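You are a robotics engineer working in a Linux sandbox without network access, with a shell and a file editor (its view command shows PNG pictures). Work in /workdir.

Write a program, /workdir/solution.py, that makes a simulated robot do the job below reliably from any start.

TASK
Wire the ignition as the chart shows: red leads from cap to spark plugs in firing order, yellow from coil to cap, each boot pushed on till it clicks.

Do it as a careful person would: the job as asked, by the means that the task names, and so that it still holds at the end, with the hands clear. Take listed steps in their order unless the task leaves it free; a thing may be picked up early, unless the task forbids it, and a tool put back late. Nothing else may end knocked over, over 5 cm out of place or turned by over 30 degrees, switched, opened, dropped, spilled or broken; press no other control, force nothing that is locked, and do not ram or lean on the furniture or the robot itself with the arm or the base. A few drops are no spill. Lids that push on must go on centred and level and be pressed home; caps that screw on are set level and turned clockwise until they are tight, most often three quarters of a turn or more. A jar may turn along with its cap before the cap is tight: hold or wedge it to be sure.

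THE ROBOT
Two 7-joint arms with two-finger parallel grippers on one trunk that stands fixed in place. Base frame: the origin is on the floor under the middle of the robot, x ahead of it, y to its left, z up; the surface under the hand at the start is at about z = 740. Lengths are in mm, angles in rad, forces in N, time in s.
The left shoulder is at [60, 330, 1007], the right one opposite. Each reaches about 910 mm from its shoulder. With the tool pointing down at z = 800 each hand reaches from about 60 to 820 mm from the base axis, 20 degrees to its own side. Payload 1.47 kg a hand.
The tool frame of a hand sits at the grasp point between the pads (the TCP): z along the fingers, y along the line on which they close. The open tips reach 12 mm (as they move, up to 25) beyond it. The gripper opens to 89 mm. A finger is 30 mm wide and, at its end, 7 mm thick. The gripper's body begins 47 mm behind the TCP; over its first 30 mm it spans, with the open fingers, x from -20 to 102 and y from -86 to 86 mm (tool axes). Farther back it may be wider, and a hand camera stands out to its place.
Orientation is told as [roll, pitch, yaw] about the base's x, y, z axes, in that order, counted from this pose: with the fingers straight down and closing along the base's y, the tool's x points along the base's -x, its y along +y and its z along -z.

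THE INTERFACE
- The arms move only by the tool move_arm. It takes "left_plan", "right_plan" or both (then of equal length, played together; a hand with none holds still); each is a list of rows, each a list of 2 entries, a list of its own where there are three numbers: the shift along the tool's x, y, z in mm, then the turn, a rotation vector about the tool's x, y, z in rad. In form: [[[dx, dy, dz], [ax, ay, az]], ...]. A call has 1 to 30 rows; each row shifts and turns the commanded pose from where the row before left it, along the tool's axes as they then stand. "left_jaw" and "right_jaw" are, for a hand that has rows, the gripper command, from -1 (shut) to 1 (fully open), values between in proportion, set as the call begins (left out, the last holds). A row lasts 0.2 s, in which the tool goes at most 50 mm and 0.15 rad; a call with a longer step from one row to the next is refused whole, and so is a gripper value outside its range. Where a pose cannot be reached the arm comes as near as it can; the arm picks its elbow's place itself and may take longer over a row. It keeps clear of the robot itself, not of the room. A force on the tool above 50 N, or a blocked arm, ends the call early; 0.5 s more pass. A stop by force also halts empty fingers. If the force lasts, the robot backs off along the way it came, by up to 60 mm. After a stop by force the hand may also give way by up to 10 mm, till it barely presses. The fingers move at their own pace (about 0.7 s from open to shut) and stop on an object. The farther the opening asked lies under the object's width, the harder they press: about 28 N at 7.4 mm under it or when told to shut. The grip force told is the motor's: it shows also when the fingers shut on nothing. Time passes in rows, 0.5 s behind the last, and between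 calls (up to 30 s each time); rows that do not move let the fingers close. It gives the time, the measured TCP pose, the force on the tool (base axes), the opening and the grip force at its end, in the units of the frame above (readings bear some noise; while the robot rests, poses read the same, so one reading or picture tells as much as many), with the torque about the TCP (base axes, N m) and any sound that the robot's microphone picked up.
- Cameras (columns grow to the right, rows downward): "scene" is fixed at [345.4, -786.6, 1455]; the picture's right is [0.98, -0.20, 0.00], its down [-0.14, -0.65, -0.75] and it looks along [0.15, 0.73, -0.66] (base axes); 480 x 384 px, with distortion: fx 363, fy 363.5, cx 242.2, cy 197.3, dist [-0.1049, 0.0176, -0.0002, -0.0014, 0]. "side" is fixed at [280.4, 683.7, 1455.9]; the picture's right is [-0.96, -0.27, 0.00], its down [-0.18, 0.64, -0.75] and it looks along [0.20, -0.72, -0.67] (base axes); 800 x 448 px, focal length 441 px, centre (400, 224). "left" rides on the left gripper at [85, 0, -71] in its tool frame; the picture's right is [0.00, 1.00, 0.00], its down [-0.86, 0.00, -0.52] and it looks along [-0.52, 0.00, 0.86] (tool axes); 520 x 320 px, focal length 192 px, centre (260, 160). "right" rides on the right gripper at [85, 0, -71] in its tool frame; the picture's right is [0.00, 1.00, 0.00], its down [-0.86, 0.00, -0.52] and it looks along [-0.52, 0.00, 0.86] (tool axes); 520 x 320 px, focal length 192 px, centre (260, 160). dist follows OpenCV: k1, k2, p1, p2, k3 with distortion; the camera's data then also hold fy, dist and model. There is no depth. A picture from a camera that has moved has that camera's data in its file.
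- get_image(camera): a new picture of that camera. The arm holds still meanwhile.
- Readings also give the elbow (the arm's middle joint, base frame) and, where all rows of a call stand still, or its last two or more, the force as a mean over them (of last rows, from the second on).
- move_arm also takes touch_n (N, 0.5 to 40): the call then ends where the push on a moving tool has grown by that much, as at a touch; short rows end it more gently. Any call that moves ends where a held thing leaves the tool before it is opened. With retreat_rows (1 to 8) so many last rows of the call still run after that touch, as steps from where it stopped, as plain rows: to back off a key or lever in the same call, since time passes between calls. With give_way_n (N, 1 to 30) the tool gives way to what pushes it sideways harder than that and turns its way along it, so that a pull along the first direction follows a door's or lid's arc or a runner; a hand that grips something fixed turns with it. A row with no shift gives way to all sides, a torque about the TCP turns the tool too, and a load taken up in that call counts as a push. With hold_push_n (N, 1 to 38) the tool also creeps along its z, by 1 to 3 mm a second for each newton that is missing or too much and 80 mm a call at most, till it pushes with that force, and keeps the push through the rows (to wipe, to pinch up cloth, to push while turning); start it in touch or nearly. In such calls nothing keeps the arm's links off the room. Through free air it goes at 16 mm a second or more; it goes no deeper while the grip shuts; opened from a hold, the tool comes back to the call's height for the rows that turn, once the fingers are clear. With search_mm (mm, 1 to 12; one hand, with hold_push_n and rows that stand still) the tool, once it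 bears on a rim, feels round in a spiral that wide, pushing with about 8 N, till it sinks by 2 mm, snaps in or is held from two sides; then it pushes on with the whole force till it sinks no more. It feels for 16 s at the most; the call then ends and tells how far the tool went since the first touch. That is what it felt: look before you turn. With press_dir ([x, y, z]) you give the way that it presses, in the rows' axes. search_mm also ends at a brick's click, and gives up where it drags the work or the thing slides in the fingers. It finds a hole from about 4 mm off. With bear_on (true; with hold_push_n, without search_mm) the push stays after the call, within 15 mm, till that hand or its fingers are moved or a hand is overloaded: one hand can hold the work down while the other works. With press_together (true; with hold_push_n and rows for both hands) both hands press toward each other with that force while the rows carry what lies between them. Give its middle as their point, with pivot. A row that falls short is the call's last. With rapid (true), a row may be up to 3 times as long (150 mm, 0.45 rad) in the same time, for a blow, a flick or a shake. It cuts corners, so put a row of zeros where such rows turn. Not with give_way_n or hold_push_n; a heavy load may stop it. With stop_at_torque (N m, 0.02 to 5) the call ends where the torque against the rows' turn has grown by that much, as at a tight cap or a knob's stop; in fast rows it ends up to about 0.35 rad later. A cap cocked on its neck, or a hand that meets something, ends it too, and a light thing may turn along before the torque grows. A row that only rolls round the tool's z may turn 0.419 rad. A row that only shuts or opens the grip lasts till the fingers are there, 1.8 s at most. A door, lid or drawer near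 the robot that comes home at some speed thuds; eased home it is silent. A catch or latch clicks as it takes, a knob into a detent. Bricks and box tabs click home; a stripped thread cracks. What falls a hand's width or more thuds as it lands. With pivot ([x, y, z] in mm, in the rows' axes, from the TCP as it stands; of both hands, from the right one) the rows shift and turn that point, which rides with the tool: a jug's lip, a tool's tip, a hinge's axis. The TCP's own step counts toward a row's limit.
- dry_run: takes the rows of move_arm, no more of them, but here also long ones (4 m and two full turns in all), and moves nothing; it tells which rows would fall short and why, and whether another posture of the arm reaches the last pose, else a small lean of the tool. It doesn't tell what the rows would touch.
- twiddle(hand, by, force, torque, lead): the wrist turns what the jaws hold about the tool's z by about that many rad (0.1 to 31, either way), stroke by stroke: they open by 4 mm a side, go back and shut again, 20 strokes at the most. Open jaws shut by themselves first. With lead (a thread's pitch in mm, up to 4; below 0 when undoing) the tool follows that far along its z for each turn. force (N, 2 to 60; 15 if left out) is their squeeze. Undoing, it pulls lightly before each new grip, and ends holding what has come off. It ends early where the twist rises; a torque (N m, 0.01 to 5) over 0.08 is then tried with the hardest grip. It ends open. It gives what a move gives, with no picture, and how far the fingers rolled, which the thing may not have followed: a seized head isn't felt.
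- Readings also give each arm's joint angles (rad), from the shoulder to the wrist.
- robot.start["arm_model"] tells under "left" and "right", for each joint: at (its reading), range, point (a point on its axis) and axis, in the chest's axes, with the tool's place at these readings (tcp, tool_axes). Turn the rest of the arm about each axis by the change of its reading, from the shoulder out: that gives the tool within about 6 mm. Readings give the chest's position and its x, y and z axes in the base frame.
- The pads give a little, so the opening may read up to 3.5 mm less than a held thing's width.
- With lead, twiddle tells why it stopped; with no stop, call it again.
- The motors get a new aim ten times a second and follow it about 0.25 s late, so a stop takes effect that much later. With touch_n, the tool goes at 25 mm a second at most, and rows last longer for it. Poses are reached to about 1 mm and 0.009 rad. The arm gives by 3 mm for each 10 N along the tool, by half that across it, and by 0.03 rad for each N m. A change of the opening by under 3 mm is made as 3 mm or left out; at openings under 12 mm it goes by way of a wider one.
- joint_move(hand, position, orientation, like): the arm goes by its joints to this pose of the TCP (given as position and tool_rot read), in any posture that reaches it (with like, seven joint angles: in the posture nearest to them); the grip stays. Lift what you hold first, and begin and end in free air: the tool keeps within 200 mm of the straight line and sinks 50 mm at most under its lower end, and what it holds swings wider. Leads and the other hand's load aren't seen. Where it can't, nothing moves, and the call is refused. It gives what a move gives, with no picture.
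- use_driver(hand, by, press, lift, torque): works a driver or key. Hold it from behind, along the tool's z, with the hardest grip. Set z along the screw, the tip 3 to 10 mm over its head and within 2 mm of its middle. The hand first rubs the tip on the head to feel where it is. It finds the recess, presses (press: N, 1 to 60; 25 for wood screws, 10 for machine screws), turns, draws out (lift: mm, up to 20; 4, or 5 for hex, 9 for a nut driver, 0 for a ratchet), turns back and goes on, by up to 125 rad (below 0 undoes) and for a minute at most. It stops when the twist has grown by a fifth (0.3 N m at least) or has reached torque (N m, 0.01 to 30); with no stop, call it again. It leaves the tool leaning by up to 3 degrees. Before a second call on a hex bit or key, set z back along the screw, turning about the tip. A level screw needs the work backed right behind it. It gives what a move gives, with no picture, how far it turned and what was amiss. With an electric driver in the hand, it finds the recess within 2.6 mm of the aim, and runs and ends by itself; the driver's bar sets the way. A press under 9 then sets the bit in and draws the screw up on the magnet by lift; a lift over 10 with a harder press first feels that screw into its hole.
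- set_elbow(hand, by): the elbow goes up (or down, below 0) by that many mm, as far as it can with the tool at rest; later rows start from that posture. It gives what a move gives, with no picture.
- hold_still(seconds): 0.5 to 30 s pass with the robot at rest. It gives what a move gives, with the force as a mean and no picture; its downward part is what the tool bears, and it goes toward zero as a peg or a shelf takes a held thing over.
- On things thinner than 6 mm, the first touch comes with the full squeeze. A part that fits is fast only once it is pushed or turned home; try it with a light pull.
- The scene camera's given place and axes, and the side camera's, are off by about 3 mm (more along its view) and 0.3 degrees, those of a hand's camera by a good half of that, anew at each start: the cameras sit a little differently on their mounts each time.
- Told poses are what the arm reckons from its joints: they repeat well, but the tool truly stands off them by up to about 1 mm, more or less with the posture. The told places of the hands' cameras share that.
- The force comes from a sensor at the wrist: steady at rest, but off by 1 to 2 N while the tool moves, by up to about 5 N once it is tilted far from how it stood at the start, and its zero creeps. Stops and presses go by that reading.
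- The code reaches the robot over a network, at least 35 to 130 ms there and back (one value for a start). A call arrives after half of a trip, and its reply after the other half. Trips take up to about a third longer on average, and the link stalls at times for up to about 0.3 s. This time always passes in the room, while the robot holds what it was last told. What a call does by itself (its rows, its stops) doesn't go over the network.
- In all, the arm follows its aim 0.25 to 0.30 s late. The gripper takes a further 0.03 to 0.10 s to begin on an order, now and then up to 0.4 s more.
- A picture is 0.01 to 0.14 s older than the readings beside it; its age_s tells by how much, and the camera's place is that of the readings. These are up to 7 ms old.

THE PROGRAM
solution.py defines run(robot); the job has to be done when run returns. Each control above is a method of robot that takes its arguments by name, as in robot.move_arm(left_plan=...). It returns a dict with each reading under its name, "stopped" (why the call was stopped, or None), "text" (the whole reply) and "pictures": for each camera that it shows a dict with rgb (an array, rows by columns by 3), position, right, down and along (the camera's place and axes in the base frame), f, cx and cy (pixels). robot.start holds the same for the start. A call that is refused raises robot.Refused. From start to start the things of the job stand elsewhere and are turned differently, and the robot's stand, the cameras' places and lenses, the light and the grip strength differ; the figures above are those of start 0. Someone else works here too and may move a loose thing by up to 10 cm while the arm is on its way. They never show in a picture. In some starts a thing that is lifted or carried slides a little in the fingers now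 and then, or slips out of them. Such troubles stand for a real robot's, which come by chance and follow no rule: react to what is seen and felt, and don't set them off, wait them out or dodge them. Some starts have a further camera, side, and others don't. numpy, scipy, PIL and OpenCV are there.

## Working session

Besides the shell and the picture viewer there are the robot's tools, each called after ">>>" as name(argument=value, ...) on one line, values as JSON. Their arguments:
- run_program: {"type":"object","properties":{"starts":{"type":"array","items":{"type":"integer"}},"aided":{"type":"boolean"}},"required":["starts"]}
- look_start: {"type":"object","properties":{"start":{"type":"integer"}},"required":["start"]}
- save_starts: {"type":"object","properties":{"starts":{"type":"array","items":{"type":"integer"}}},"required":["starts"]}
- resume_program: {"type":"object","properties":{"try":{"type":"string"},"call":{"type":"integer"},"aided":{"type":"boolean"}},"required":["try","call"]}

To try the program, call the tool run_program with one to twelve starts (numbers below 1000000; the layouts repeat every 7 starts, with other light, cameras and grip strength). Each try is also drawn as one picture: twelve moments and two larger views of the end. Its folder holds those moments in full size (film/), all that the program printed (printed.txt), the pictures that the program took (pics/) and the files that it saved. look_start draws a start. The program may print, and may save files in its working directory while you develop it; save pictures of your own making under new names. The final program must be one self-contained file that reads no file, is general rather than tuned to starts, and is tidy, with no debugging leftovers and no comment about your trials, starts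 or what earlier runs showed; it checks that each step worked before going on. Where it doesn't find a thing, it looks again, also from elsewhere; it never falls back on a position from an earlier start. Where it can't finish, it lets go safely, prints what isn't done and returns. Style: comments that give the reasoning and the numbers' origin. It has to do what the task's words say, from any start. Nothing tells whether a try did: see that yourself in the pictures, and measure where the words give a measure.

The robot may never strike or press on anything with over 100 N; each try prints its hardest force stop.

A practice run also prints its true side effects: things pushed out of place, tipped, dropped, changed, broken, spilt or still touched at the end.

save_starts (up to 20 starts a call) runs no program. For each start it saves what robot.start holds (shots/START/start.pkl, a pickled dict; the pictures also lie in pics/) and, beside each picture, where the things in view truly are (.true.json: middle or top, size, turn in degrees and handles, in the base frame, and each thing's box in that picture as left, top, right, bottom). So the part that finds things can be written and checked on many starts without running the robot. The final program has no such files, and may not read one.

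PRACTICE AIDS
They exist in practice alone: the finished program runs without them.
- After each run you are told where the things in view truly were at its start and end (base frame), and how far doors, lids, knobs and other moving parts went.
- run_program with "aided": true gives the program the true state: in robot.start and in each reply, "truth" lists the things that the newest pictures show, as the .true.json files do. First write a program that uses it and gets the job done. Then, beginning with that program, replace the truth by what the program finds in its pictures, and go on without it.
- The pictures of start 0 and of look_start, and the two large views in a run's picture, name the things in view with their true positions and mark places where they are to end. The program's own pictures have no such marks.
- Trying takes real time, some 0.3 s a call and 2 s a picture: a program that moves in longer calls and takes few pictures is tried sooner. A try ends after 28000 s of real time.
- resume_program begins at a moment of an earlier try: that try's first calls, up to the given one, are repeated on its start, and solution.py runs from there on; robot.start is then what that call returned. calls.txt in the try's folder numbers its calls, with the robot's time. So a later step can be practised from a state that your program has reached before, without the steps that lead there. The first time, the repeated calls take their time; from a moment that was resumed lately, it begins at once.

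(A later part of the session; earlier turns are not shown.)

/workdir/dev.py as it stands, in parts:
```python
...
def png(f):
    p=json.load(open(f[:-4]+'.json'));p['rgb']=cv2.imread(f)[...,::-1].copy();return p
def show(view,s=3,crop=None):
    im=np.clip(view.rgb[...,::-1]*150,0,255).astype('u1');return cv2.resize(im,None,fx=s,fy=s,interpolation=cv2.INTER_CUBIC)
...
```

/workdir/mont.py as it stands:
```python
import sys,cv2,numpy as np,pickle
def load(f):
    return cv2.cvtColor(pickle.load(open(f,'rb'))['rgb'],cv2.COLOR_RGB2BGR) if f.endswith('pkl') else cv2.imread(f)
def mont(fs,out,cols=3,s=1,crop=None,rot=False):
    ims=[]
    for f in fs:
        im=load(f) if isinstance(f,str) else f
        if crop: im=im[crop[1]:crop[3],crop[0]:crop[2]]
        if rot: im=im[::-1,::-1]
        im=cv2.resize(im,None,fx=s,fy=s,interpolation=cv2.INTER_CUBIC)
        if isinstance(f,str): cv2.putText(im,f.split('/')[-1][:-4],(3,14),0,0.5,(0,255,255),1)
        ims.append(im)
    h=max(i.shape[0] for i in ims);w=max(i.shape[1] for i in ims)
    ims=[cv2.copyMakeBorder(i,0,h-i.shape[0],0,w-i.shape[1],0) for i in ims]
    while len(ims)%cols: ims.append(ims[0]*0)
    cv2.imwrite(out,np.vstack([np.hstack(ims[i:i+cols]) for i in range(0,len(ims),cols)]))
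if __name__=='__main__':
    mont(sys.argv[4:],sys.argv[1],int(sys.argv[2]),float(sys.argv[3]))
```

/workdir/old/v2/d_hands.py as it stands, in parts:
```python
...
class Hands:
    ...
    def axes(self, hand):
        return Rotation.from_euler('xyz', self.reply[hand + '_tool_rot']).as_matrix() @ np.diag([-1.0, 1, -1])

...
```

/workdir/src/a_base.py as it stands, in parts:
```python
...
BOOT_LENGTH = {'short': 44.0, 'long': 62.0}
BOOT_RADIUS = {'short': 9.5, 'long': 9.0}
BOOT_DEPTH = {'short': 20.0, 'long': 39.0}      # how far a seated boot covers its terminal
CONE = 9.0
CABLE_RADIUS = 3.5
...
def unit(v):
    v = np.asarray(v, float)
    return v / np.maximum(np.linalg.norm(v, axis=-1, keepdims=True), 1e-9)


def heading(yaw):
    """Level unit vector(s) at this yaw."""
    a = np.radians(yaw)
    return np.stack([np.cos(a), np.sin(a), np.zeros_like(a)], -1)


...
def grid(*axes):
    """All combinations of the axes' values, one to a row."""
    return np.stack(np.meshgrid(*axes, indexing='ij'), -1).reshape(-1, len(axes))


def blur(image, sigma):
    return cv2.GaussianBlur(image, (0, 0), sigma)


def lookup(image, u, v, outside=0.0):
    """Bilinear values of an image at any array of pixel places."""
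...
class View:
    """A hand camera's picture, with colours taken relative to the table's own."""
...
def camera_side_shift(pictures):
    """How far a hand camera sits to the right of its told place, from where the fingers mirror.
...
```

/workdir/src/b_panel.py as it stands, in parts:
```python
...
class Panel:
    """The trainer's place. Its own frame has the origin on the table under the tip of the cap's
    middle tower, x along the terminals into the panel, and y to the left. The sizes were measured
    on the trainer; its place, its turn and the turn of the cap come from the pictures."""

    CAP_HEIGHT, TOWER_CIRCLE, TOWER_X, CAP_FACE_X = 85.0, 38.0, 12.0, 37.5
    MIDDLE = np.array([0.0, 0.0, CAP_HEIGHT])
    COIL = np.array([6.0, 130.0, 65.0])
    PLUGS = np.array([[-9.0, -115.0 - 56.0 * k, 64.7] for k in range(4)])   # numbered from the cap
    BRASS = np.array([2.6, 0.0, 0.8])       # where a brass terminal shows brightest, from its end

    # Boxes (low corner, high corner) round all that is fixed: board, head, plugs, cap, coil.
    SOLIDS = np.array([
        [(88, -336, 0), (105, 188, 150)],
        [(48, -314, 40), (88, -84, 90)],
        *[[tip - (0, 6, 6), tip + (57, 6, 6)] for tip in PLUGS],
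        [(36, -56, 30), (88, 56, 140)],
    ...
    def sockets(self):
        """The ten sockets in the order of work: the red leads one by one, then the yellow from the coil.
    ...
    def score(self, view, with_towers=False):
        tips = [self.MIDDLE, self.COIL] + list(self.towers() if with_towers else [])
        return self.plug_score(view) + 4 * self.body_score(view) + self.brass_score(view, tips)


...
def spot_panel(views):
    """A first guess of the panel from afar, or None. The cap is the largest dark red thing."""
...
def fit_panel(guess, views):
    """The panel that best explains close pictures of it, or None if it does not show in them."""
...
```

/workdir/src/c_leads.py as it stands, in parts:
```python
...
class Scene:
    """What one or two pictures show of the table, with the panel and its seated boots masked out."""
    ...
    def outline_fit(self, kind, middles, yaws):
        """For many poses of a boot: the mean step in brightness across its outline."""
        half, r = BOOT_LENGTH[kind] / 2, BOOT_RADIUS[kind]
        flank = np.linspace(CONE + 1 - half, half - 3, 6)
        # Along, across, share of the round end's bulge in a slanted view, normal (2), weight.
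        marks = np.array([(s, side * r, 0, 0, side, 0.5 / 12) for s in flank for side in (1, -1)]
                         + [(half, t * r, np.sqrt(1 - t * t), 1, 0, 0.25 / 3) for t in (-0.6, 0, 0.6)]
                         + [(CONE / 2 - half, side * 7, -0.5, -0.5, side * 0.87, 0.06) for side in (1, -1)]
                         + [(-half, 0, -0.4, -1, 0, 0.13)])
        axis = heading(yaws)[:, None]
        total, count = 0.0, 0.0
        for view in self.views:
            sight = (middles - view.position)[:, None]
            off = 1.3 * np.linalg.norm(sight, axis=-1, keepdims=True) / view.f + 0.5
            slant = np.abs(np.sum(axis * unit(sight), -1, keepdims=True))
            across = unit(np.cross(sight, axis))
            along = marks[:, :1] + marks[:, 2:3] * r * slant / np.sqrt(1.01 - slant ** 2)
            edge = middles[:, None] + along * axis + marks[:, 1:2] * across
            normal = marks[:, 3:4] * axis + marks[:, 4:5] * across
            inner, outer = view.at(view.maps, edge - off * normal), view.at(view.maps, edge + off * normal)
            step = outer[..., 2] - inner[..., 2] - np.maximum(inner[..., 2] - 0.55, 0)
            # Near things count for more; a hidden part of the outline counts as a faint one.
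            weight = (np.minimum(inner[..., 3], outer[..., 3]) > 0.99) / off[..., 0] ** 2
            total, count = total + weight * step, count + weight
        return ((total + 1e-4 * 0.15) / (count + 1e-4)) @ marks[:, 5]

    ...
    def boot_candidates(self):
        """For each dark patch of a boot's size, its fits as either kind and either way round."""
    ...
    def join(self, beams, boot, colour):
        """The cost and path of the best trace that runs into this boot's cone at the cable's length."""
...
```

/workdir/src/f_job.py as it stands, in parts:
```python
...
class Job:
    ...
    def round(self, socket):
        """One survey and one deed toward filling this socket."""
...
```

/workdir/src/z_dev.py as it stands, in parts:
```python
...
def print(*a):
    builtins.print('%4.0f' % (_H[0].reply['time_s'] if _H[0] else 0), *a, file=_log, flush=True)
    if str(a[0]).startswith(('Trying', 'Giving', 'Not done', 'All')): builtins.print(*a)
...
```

```bash
cd /workdir && cat > t13.py <<'E'
from dev import *
import re
ims=[]
for d in sorted(glob.glob('runs/019_start2*'))+['runs/016_start0','runs/016_start2']:
    out=d[5:]
    log=open(d+'/log.txt').read()
    for hand,fs in (('left',('009','011')),('right',('016','018'))):
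        P=[png(f'{d}/pics/{f}_{hand}.png') for f in fs]
        sh=camera_side_shift(P)
        red=np.max([np.asarray(p['rgb'],np.float32)[:,:,0] for p in P],axis=0)
        mid=P[0]['cx']-.5-sh*P[0]['f']/108
        rows,cols=np.meshgrid(np.arange(165,195,.25),np.r_[mid-np.arange(27,33.),mid+np.arange(27,33.)])
        prof=lookup(blur(red,.8),cols,rows).mean(0)
        g=prof[:-8]-prof[8:]; k=np.argmax(g); w=np.clip(g-.6*g.max(),0,None); row=165+.25*((w*np.arange(len(g))).sum()/w.sum()+4)
        held=[float(m) for m in re.findall(r"plug \[\('%s', '(?:cap tower|plug).*\n.* held \[ *([-\d.]+)"%hand,log)]
        plan=[float(m) for m in re.findall(r"plug \[\('%s', '(?:cap tower|plug).*\n.*\n.*ahead \[\(np.float64\(([-\d.]+)"%hand,log)]
        L=22 if hand=='left' else 31
        out+='  %s f %.1f row %.1f off %.1f bias %.1f'%(hand,P[0]['f'],row,(row-P[0]['cy']+.5)/P[0]['f']*118,np.mean(held)+L-np.mean(plan))
        ims.append(cv2.resize(np.clip(red[160:220,205:315],0,255).astype('u1'),None,fx=3,fy=3,interpolation=cv2.INTER_CUBIC))
    print(out, re.search(r'panel \[([^\]]*)',log)[1])
mont([cv2.cvtColor(i,cv2.COLOR_GRAY2BGR) for i in ims[:12]],'v/a.png',4,1)
E
python3 t13.py
```

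```text
019_start20  left f 192.2 row 178.8 off 11.9 bias -1.5  right f 192.2 row 179.4 off 12.2 bias 0.4 559.8  24.8 740. 
019_start21  left f 192.2 row 177.1 off 10.8 bias -2.1  right f 192.2 row 179.3 off 12.1 bias 0.6 559.5  26.  740. 
019_start22  left f 192.2 row 180.0 off 12.6 bias 0.6  right f 192.2 row 178.3 off 11.6 bias -0.3 561.4  24.2 740. Traceback (most recent call last):
  File "/workdir/t13.py", line 8, in <module>
    P=[png(f'{d}/pics/{f}_{hand}.png') for f in fs]
       ~~~^^^^^^^^^^^^^^^^^^^^^^^^^^^^
  File "/workdir/dev.py", line 7, in png
    p=json.load(open(f[:-4]+'.json'));p['rgb']=cv2.imread(f)[...,::-1].copy();return p
                ~~~~^^^^^^^^^^^^^^^^
FileNotFoundError: [Errno 2] No such file or directory: 'runs/019_start23/pics/018_right.json'
```

View /workdir/v/a.png

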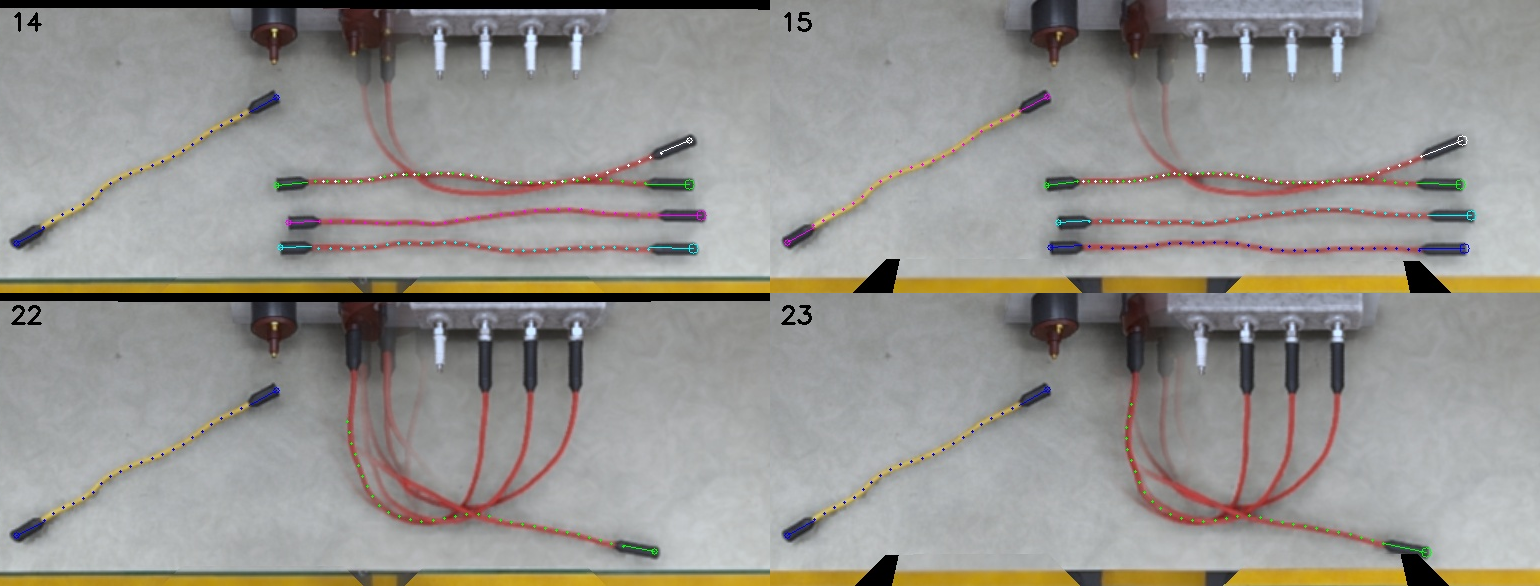

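```bash
cd /workdir && sed -i "s|P=\[png(f'{d}/pics/{f}_{hand}.png') for f in fs\]|P=[png(f) for f in sorted(glob.glob(f'{d}/pics/???_{hand}.png'))[2:4]]|" t13.py && python3 t13.py
```

```text
019_start20  left f 192.2 row 178.8 off 11.9 bias -1.5  right f 192.2 row 179.4 off 12.2 bias 0.4 559.8  24.8 740. 
019_start21  left f 192.2 row 177.1 off 10.8 bias -2.1  right f 192.2 row 179.3 off 12.1 bias 0.6 559.5  26.  740. 
019_start22  left f 192.2 row 180.0 off 12.6 bias 0.6  right f 192.2 row 178.3 off 11.6 bias -0.3 561.4  24.2 740. 
019_start23  left f 192.2 row 178.1 off 11.4 bias 0.0  right f 192.2 row 180.9 off 13.1 bias -0.8 558.1  25.1 740. 
019_start24  left f 192.2 row 175.1 off 9.6 bias -2.1  right f 192.2 row 178.8 off 11.9 bias -1.4 560.2  25.8 740. 
019_start25  left f 192.2 row 178.3 off 11.5 bias -0.4  right f 192.2 row 177.8 off 11.2 bias -0.8 561.2  25.4 740. 
019_start26  left f 192.2 row 178.1 off 11.4 bias -3.4  right f 192.2 row 178.0 off 11.3 bias 2.8 562.   25.3 740. 
016_start0  left f 192.2 row 177.7 off 11.2 bias -0.3  right f 192.2 row 178.3 off 11.5 bias -2.9 559.1  25.1 740. 
016_start2  left f 192.2 row 179.7 off 12.4 bias 0.0  right f 192.2 row 181.2 off 13.3 bias -3.1 558.2  25.  740. 
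```

```bash
cd /workdir && cat >> dev.py <<'E'
import ast
def survey_at(run,T):
    """Scene of the survey of the round that began at or before T."""
    d=glob.glob(f'/workdir/runs/{run}*')[0]
    s=[x for x in [ast.literal_eval(l.split('STATE')[1].strip()) for l in open(d+'/state.txt')] if x['t']<=T][-1]
    calls=[l.split() for l in open(d+'/calls.txt')]
    ns=[int(c[0]) for c in calls if float(c[1])>s['t']+.05 and c[3]=='get_image'][:2]
    P=Panel(*s['panel']);S=P.sockets()
    for a,f in zip(S,s['filled']): a.filled=f
    V=[View(png(f'{d}/pics/{n+1:03d}_{h}.png'),s['shift'][h]) for n,h in zip(ns,SIDE)]
    return Scene(V,P,S,s['table']),P,S
E
cat > t14.py <<'E'
from dev import *
ims=[]
for run,T in (('019_start26',311),('019_start26',499),('019_start20',281),('019_start20',410),('019_start25',618),('019_start21',455)):
    sc,P,S=survey_at(run,T)
    for fits in sc.boot_candidates():
        if fits[0].middle[1]<-250: print(run,T,[(b.kind[0],b.middle[:2].round().tolist(),round(b.yaw),round(b.fit,2),round(b.cable['red'],2)) for b in fits[:3]])
    ims.append(cv2.resize(show(sc.views[1],1)[40:190,300:480],None,fx=3,fy=3,interpolation=cv2.INTER_CUBIC))
mont(ims,'v/a.png',3,1)
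E
python3 t14.py
```

```text
Traceback (most recent call last):
  File "/workdir/t14.py", line 4, in <module>
    sc,P,S=survey_at(run,T)
           ~~~~~~~~~^^^^^^^
  File "/workdir/dev.py", line 42, in survey_at
    V=[View(png(f'{d}/pics/{n+1:03d}_{h}.png'),s['shift'][h]) for n,h in zip(ns,SIDE)]
            ~~~^^^^^^^^^^^^^^^^^^^^^^^^^^^^^^^
  File "/workdir/dev.py", line 7, in png
    p=json.load(open(f[:-4]+'.json'));p['rgb']=cv2.imread(f)[...,::-1].copy();return p
                ~~~~^^^^^^^^^^^^^^^^
FileNotFoundError: [Errno 2] No such file or directory: '/workdir/runs/019_start26/pics/185_left.json'
```

View /workdir/v/a.png

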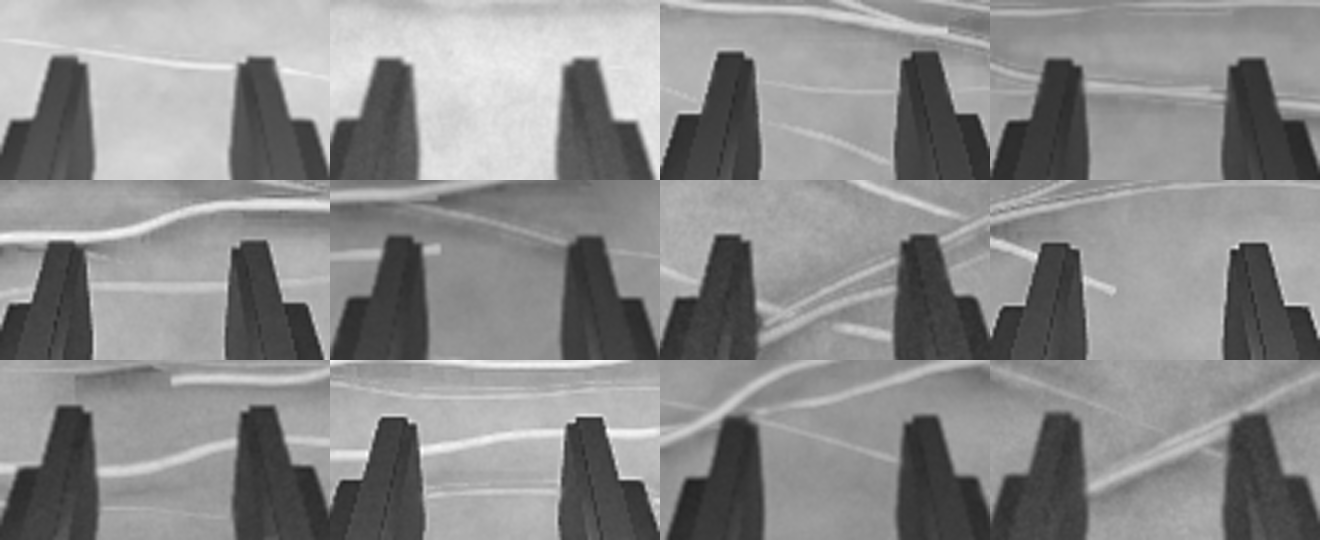

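```bash
cd /workdir && python3 - <<'E'
s=open('dev.py').read()
s=s.replace("""    ns=[int(c[0]) for c in calls if float(c[1])>s['t']+.05 and c[3]=='get_image'][:2]""","""    files=[f for f in sorted(glob.glob(d+'/pics/*.png'),key=lambda f:int(os.path.basename(f).split('_')[0])) if '/000_' not in f]
    gi=[c for c in calls if c[3]=='get_image'][-len(files):]
    ns=[f for c,f in zip(gi,files) if float(c[1])>s['t']+.3][:2]""")
s=s.replace("png(f'{d}/pics/{n+1:03d}_{h}.png')","png(n)")
open('dev.py','w').write(s)
E
python3 t14.py
```

```text
019_start26 311 [('s', [475.0, -407.0], -68, 0.47, 0.7), ('s', [476.0, -409.0], 110, 0.42, 0.0), ('l', [473.0, -401.0], -69, 0.41, 0.93)]
019_start26 311 [('s', [379.0, -418.0], -90, 0.46, 0.74), ('s', [379.0, -422.0], 88, 0.41, 0.0), ('l', [379.0, -413.0], -90, 0.35, 0.91)]
019_start26 311 [('s', [333.0, -407.0], -90, 0.45, 0.71), ('s', [333.0, -411.0], 87, 0.41, 0.0), ('l', [333.0, -402.0], -91, 0.36, 0.94)]
019_start26 311 [('s', [423.0, -403.0], -93, 0.45, 0.71), ('s', [422.0, -406.0], 84, 0.41, 0.0), ('l', [422.0, -397.0], -89, 0.38, 1.0)]
019_start26 499 [('s', [323.0, -356.0], -102, 0.43, 0.69), ('s', [321.0, -361.0], 76, 0.38, 0.0), ('l', [322.0, -350.0], -98, 0.37, 0.97)]
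019_start20 281 [('s', [374.0, -407.0], -90, 0.42, 0.71), ('s', [374.0, -410.0], 89, 0.39, 0.0), ('l', [374.0, -401.0], -92, 0.34, 1.0)]
019_start20 281 [('s', [410.0, -363.0], -77, 0.42, 0.69), ('l', [409.0, -357.0], -78, 0.38, 0.96), ('s', [410.0, -365.0], 102, 0.38, 0.0)]
019_start20 281 [('s', [328.0, -420.0], -90, 0.42, 0.7), ('s', [328.0, -423.0], 90, 0.39, 0.0), ('l', [328.0, -415.0], -91, 0.32, 0.93)]
019_start20 410 [('s', [317.0, -357.0], -98, 0.41, 0.72), ('s', [317.0, -359.0], 83, 0.37, 0.0), ('l', [318.0, -351.0], -98, 0.36, 0.99)]
019_start25 618 [('s', [299.0, -317.0], 82, 0.45, 0.2), ('s', [299.0, -315.0], -96, 0.43, 1.0), ('l', [298.0, -325.0], -96, 0.4, 1.0)]
019_start21 455 [('s', [320.0, -361.0], -100, 0.5, 0.58), ('l', [321.0, -355.0], -98, 0.47, 0.98), ('l', [320.0, -358.0], 80, 0.45, 0.01)]
```

View /workdir/v/a.png

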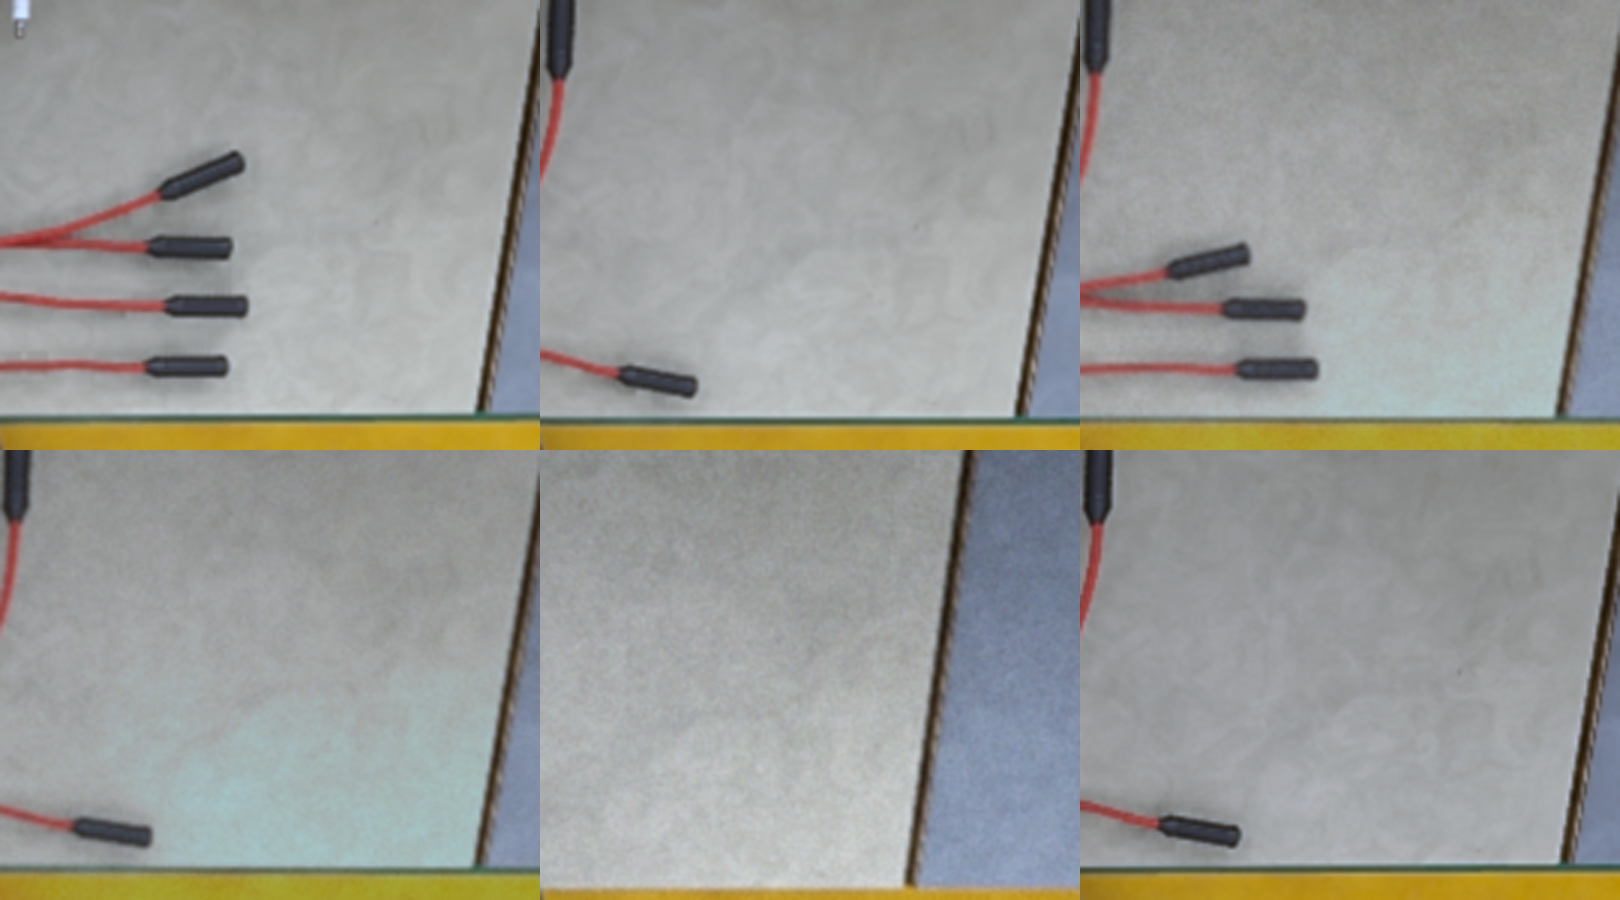

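```bash
cd /workdir && python3 - <<'E'
import json,glob
f=sorted(glob.glob('shots/0/pics/*side*.true.json')+glob.glob('shots/0/pics/*scene*.true.json'))[0]
T=json.load(open(f)); T=T if isinstance(T,list) else list(T.values())[0]
for t in T[:4]: print(t)
E
cat > t15.py <<'E'
from dev import *
import re
# close-up pictures of held boots and lookouts, rectified
d='runs/019_start21'
calls=[l.split() for l in open(d+'/calls.txt')]
files=[f for f in sorted(glob.glob(d+'/pics/*.png')) if '/000_' not in f]
gi=[c for c in calls if c[3]=='get_image']
ims=[]
for T,h,sh in ((272,'right',-.11),(335,'right',-.11),(242,'left',-.56),(305,'left',-.56)):
    f=[f for c,f in zip(gi,files) if float(c[1])>T-1][0]
    v=View(png(f),sh); tr=json.load(open(f[:-4]+'.true.json')) if os.path.exists(f[:-4]+'.true.json') else None
    m=re.search(r'^ *%d plug .*array\(\[ *([-\d.]+), *([-\d.]+), *([-\d.]+)\]\), (-?\d+)'%T,open(d+'/log.txt').read(),re.M)
    c=np.array([float(x) for x in m.groups()[:3]]); yaw=float(m[4])
    st=grid(np.arange(45,-45,-.125),np.arange(20,-20,-.125))
    P=(c+st[:,:1]*heading(yaw)+st[:,1:]*heading(yaw+90)).reshape(720,320,3)
    im=np.clip(v.at(v.rgb,P)[...,::-1]*220,0,255).astype('u1').copy()
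    for k in range(0,720,40): cv2.line(im,(0,k),(12+12*(k%80==40),k),(0,0,255),1)
    for k in range(0,320,40): cv2.line(im,(k,0),(k,12),(0,0,255),1)
    ims.append(im); print(f, v.position-c)
mont(ims,'v/a.png',4,1)
E
python3 t15.py
```

```text
runs/019_start21/pics/193_right.png [ -1.3   5.5 261.2]
runs/019_start21/pics/240_right.png [ -0.8   5.5 260.2]
runs/019_start21/pics/171_left.png [ -1.   -7.8 261. ]
runs/019_start21/pics/217_left.png [  0.   -8.2 259.8]Traceback (most recent call last):
  File "<stdin>", line 4, in <module>
TypeError: 'float' object is not subscriptable
```

View /workdir/v/a.png

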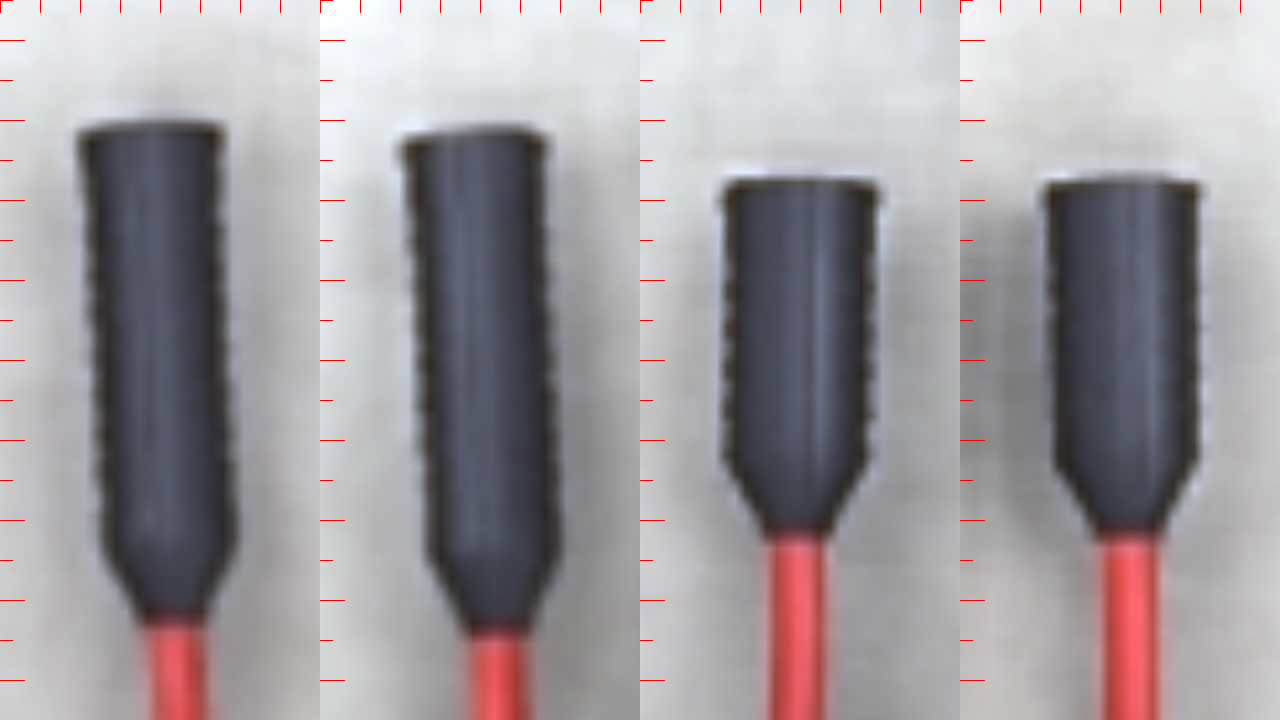

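```bash
cd /workdir && python3 - <<'E'
p='src/c_leads.py'; s=open(p).read()
old=s[s.index("        # Along, across, share of the round"):s.index("        axis = heading(yaws)[:, None]")]
new='''        # Along, across, how high the edge stands out (either way, on top only), normal (2), weight.
        marks = np.array([(s, side * r, 0, 0, 0, side, 0.5 / 12) for s in flank for side in (1, -1)]
                         + [(half, t * r, r * np.sqrt(1 - t * t), 0, 1, 0, 0.25 / 3) for t in (-0.6, 0, 0.6)]
                         + [(CONE / 2 - half, side * 7, -2, 0, -0.5, side * 0.87, 0.06) for side in (1, -1)]
                         + [(-half, 0, 0, CABLE_RADIUS, -1, 0, 0.13)])
'''
s=s.replace(old,new)
s=s.replace('''            slant = np.abs(np.sum(axis * unit(sight), -1, keepdims=True))
''','''            slant = np.tan(np.arcsin(0.99 * np.sum(axis * unit(sight), -1, keepdims=True)))
''')
s=s.replace("along = marks[:, :1] + marks[:, 2:3] * r * slant / np.sqrt(1.01 - slant ** 2)","along = marks[:, :1] + marks[:, 2:3] * abs(slant) + marks[:, 3:4] * slant")
s=s.replace("normal = marks[:, 3:4] * axis + marks[:, 4:5] * across","normal = marks[:, 4:5] * axis + marks[:, 5:6] * across")
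s=s.replace("@ marks[:, 5]","@ marks[:, 6]")
open(p,'w').write(s)
p='src/a_base.py'; s=open(p).read()
s=s.replace("'long': 9.0}","'long': 8.7}")
open(p,'w').write(s)
E
python3 t14.py
```

```text
019_start26 311 [('l', [473.0, -402.0], -67, 0.46, 0.99), ('s', [475.0, -407.0], -68, 0.45, 0.71), ('s', [476.0, -410.0], 113, 0.42, 0.0)]
019_start26 311 [('l', [423.0, -397.0], -92, 0.45, 0.94), ('s', [422.0, -403.0], -92, 0.42, 0.69), ('s', [422.0, -406.0], 85, 0.4, 0.0)]
019_start26 311 [('l', [378.0, -413.0], -90, 0.44, 0.88), ('s', [379.0, -418.0], -90, 0.44, 0.74), ('s', [379.0, -421.0], 88, 0.41, 0.0)]
019_start26 311 [('s', [333.0, -407.0], -90, 0.43, 0.72), ('l', [332.0, -402.0], -90, 0.42, 0.98), ('s', [333.0, -411.0], 88, 0.41, 0.0)]
019_start26 499 [('l', [323.0, -350.0], -99, 0.44, 0.88), ('s', [322.0, -357.0], -100, 0.41, 0.67), ('s', [321.0, -361.0], 76, 0.38, 0.0)]
019_start20 281 [('l', [409.0, -357.0], -78, 0.45, 0.96), ('s', [410.0, -363.0], -78, 0.42, 0.66), ('s', [411.0, -365.0], 102, 0.37, 0.0)]
019_start20 281 [('l', [374.0, -401.0], -92, 0.42, 0.98), ('s', [374.0, -407.0], -91, 0.41, 0.71), ('s', [374.0, -411.0], 86, 0.39, 0.0)]
019_start20 281 [('l', [328.0, -415.0], -91, 0.41, 0.91), ('s', [328.0, -420.0], -90, 0.4, 0.71), ('s', [328.0, -424.0], 90, 0.39, 0.0)]
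019_start20 410 [('l', [317.0, -352.0], -98, 0.44, 0.99), ('s', [317.0, -358.0], -99, 0.41, 0.64), ('s', [316.0, -359.0], 82, 0.37, 0.0)]
019_start25 618 [('s', [300.0, -317.0], 82, 0.45, 0.2), ('l', [299.0, -316.0], -96, 0.43, 1.0), ('l', [298.0, -326.0], 82, 0.4, 0.3)]
019_start21 455 [('l', [321.0, -355.0], -100, 0.53, 1.0), ('s', [320.0, -361.0], -100, 0.49, 0.56), ('l', [320.0, -358.0], 79, 0.45, 0.01)]
```

```bash
cd /workdir && cp -r src old/v3 && python3 - <<'E'
p='src/b_panel.py'; s=open(p).read()
s=s.replace("CAP_HEIGHT, TOWER_CIRCLE, TOWER_X, CAP_FACE_X = 85.0,","CAP_HEIGHT, TOWER_CIRCLE, TOWER_X, CAP_FACE_X = 84.0,")
s=s.replace("COIL = np.array([6.0, 130.0, 65.0])","COIL = np.array([6.0, 130.0, 63.0])")
s=s.replace("-115.0 - 56.0 * k, 64.7]","-115.0 - 56.0 * k, 62.3]")
open(p,'w').write(s)
E
cat > t16.py <<'E'
from dev import *
for d in sorted(glob.glob('runs/019_start2*'))+['runs/016_start0','runs/016_start2']:
    V=[];F=[]
    for hand in SIDE:
        P=[png(f) for f in sorted(glob.glob(f'{d}/pics/???_{hand}.png'))[1:4]]
        sh=camera_side_shift(P[1:]); V+=[View(p,sh) for p in P[1:]]; F.append(View(P[0]))
    p=fit_panel(spot_panel(F),V); print(d,p.origin,round(p.yaw,2),round(p.mark,1), round(sum(p.score(v,True) for v in V)/4,2))
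for run in ('019_start20','019_start21','019_start22','019_start23','019_start24','019_start25','019_start26'):
    d='runs/'+run; ts=[float(l.split()[0]) for l in open(d+'/state.txt') if 'True' in l]
    for T in ts[1::3]:
        sc,P,S=survey_at(run,T+.6); out=[]
        for s in S:
            rear=s.tip+(BOOT_DEPTH[s.boot]-BOOT_LENGTH[s.boot])*P.axes[0]
            body=rear+np.outer([11,15,19],P.axes[0])+3*UP; stub=rear-np.outer([6,10,14],P.axes[0])
            dk=[np.clip((0.68-v.at(v.maps,body)[:,2])/.3,0,1).mean() for v in sc.views]
            c=[v.at(v.maps,stub)[:,int(s.colour=='yellow')].mean() for v in sc.views]
            out.append('%s%.1f/%.1f'%('*' if s.filled else ' ',min(dk),max(c)))
        print(run[9:],int(T),' '.join(out))
E
python3 t16.py
```

```text
runs/019_start20 [559.9  24.6 741.5] 0.05 21.9 5.98
runs/019_start21 [559.8  25.9 741.8] 0.27 22.2 6.94
runs/019_start22 [561.7  24.3 739.6] 0.03 22.2 6.9
runs/019_start23 [558.   24.8 742.4] 0.13 21.9 7.52
runs/019_start24 [559.6  25.5 743.5] 0.26 21.7 6.48
runs/019_start25 [560.9  25.1 741.8] 0.12 21.7 7.22
runs/019_start26 [562.1  25.1 737.9] -0.02 22.2 5.37
runs/016_start0 [559.   24.7 742.3] 0.3 22.0 7.17
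runs/016_start2 [558.   24.6 742.9] 0.08 22.1 7.24
20 247 *1.0/1.0 *1.0/1.0  0.0/0.0  0.0/0.0  0.0/0.0  0.0/0.0  0.4/0.0  0.0/0.0  0.0/0.0  0.0/0.0
20 315 *1.0/1.0 *1.0/1.0 *0.1/0.0 *1.0/1.0  0.0/0.0  0.0/0.0  0.4/0.0  0.0/0.0  0.0/0.0  0.0/0.0
20 378 *0.2/1.0 *1.0/1.0 *0.0/0.0 *1.0/1.0 *1.0/1.0 *1.0/1.0  0.4/0.0  0.0/0.0  0.0/0.0  0.0/0.0
20 414 *0.8/1.0 *1.0/1.0 *0.0/1.0 *1.0/1.0 *1.0/1.0 *1.0/1.0 *1.0/1.0  0.0/0.0  0.0/0.0  0.0/0.0
20 451 *0.0/1.0 *1.0/1.0 *0.0/0.0 *1.0/1.0 *1.0/1.0 *1.0/1.0 *1.0/1.0 *1.0/1.0  0.0/0.0  0.0/0.0
20 586 *0.5/1.0 *1.0/1.0 *0.0/0.0 *1.0/1.0 *1.0/1.0 *1.0/1.0 *1.0/1.0 *1.0/1.0 *1.0/1.0  0.0/0.0
20 593 *1.0/1.0 *1.0/1.0 *0.0/0.0 *1.0/1.0 *1.0/1.0 *1.0/1.0 *1.0/0.9 *1.0/1.0 *1.0/1.0  0.0/0.0
21 294 *1.0/1.0 *1.0/1.0  0.0/0.0  0.0/0.0  0.0/0.1  0.0/0.0  0.2/0.0  0.0/0.0  0.0/0.0  0.0/0.1
21 390 *0.0/1.0 *1.0/1.0 *1.0/1.0 *1.0/1.0 *1.0/1.0  0.0/0.0  0.5/0.0  0.0/0.0  0.0/0.0  0.0/0.1
21 482 *0.0/1.0 *1.0/1.0 *1.0/1.0 *1.0/1.0 *1.0/1.0 *1.0/1.0 *1.0/1.0 *1.0/1.0  0.0/0.0  0.0/0.0
21 612 *0.3/1.0 *1.0/1.0 *0.8/1.0 *1.0/1.0 *1.0/1.0 *1.0/1.0 *1.0/1.0 *1.0/1.0 *1.0/0.9  0.1/0.0
21 620 *1.0/1.0 *1.0/1.0 *1.0/1.0 *1.0/1.0 *1.0/1.0 *1.0/1.0 *1.0/1.0 *1.0/1.0 *0.9/1.0  0.0/0.0
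22 480 *1.0/1.0  0.0/0.0  0.0/0.0  0.0/0.0  0.0/0.1  0.0/0.0  0.5/0.1  0.0/0.0  0.0/0.0  0.0/0.0
22 576 *1.0/1.0 *1.0/1.0 *1.0/1.0 *1.0/1.0  0.0/0.1  0.0/0.0  0.6/0.0  0.0/0.0  0.0/0.0  0.0/0.0
22 653 *0.1/1.0 *1.0/1.0 *1.0/1.0 *1.0/1.0 *1.0/1.0 *1.0/1.0  0.7/0.0  0.0/0.0  0.0/0.0  0.0/0.0
22 735 *0.0/1.0 *1.0/1.0 *1.0/1.0 *1.0/1.0 *1.0/1.0 *1.0/1.0 *0.6/0.0 *1.0/1.0  0.0/0.0  1.0/0.0
22 844 *0.8/1.0 *1.0/1.0 *1.0/1.0 *1.0/1.0 *1.0/1.0 *1.0/1.0 *0.6/0.0 *1.0/1.0 *1.0/1.0  0.2/0.0
23 389 *0.0/0.0 *0.9/1.0  0.0/0.0  0.0/0.0  0.0/0.0  0.0/0.0  0.3/0.0  0.0/0.0  0.0/0.0  0.0/0.0
23 484 *0.0/1.0 *0.9/1.0 *0.0/0.0 *0.9/1.0 *1.0/1.0  0.0/0.0  0.3/0.0  0.0/0.0  0.0/0.0  0.0/0.0
23 570 *0.0/1.0 *0.9/1.0 *0.0/0.0 *0.9/1.0 *1.0/1.0 *1.0/1.0 *1.0/1.0 *1.0/1.0  0.0/0.0  0.0/0.0
24 316 *1.0/1.0 *0.9/1.0  0.0/0.0  0.0/0.0  0.0/0.0  0.0/0.0  0.4/0.0  0.0/0.0  0.0/0.0  0.0/0.0
24 396 *1.0/1.0 *0.9/1.0 *0.0/0.0 *0.9/1.0  0.0/0.0  0.0/0.0  0.3/0.0  0.0/0.0  0.0/0.0  0.0/0.0
24 488 *0.0/1.0 *0.9/1.0 *0.0/0.6 *0.9/1.0 *1.0/1.0 *0.9/1.0 *1.0/1.0  0.0/0.0  0.0/0.0  0.0/0.0
24 647 *1.0/1.0 *1.0/1.0 *0.0/0.0 *1.0/1.0 *1.0/1.0 *0.9/1.0 *1.0/1.0 *1.0/1.0 *1.0/1.0  0.0/0.0
24 656 *0.1/1.0 *0.9/1.0 *0.0/0.0 *0.9/1.0 *1.0/1.0 *0.9/1.0 *1.0/1.0 *0.9/1.0 *1.0/1.0  0.0/0.0
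25 416 *1.0/1.0 *1.0/1.0  0.0/0.0  0.0/0.0  0.0/0.0  0.0/0.0  0.4/0.0  0.0/0.0  0.0/0.0  0.0/0.0
25 507 *0.0/1.0 *1.0/1.0 *1.0/1.0 *1.0/1.0 *1.0/1.0  0.0/0.0  0.6/0.0  0.0/0.0  0.0/0.0  0.0/0.0
25 617 *1.0/1.0 *1.0/1.0 *1.0/1.0 *1.0/1.0 *1.0/1.0 *1.0/1.0 *1.0/1.0  0.0/0.0  0.0/0.0  0.0/0.0
25 624 *0.0/1.0 *1.0/1.0 *0.9/1.0 *1.0/1.0 *1.0/1.0 *1.0/1.0 *1.0/1.0  0.0/0.0  0.0/0.0  0.0/0.0
25 783 *1.0/1.0 *1.0/1.0 *1.0/1.0 *1.0/1.0 *1.0/1.0 *1.0/1.0 *1.0/1.0 *1.0/1.0 *1.0/1.0  0.0/0.0
25 792 *0.0/1.0 *1.0/1.0 *1.0/1.0 *1.0/1.0 *1.0/1.0 *1.0/1.0 *1.0/1.0 *1.0/1.0 *1.0/0.8  0.0/0.0
26 312 *1.0/1.0  0.0/0.0  0.0/0.0  0.0/0.0  0.0/0.0  0.0/0.0  0.1/0.0  0.0/0.0  0.0/0.0  0.0/0.0
26 404 *1.0/1.0 *1.0/1.0 *1.0/1.0 *1.0/1.0  0.0/0.0  0.0/0.0  0.4/0.0  0.0/0.0  0.0/0.0  0.0/0.0
26 468 *0.5/1.0 *1.0/1.0 *1.0/1.0 *1.0/1.0 *1.0/1.0 *1.0/1.0  0.4/0.0  0.0/0.0  0.0/0.0  0.0/0.0
26 569 *0.9/1.0 *1.0/1.0 *0.3/1.0 *1.0/1.0 *1.0/1.0 *1.0/1.0 *1.0/1.0  0.0/0.0  0.0/0.0  0.1/0.0
26 578 *1.0/1.0 *1.0/0.9 *1.0/1.0 *1.0/1.0 *1.0/1.0 *1.0/1.0 *1.0/1.0  0.0/0.0  0.0/0.0  0.0/0.0
26 706 *1.0/1.0 *1.0/1.0 *1.0/1.0 *1.0/1.0 *1.0/1.0 *1.0/1.0 *1.0/1.0 *1.0/1.0 *1.0/1.0  0.0/0.0
26 715 *0.5/1.0 *1.0/1.0 *1.0/1.0 *1.0/1.0 *1.0/1.0 *1.0/1.0 *1.0/1.0 *1.0/1.0 *1.0/1.0  0.0/0.0
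```

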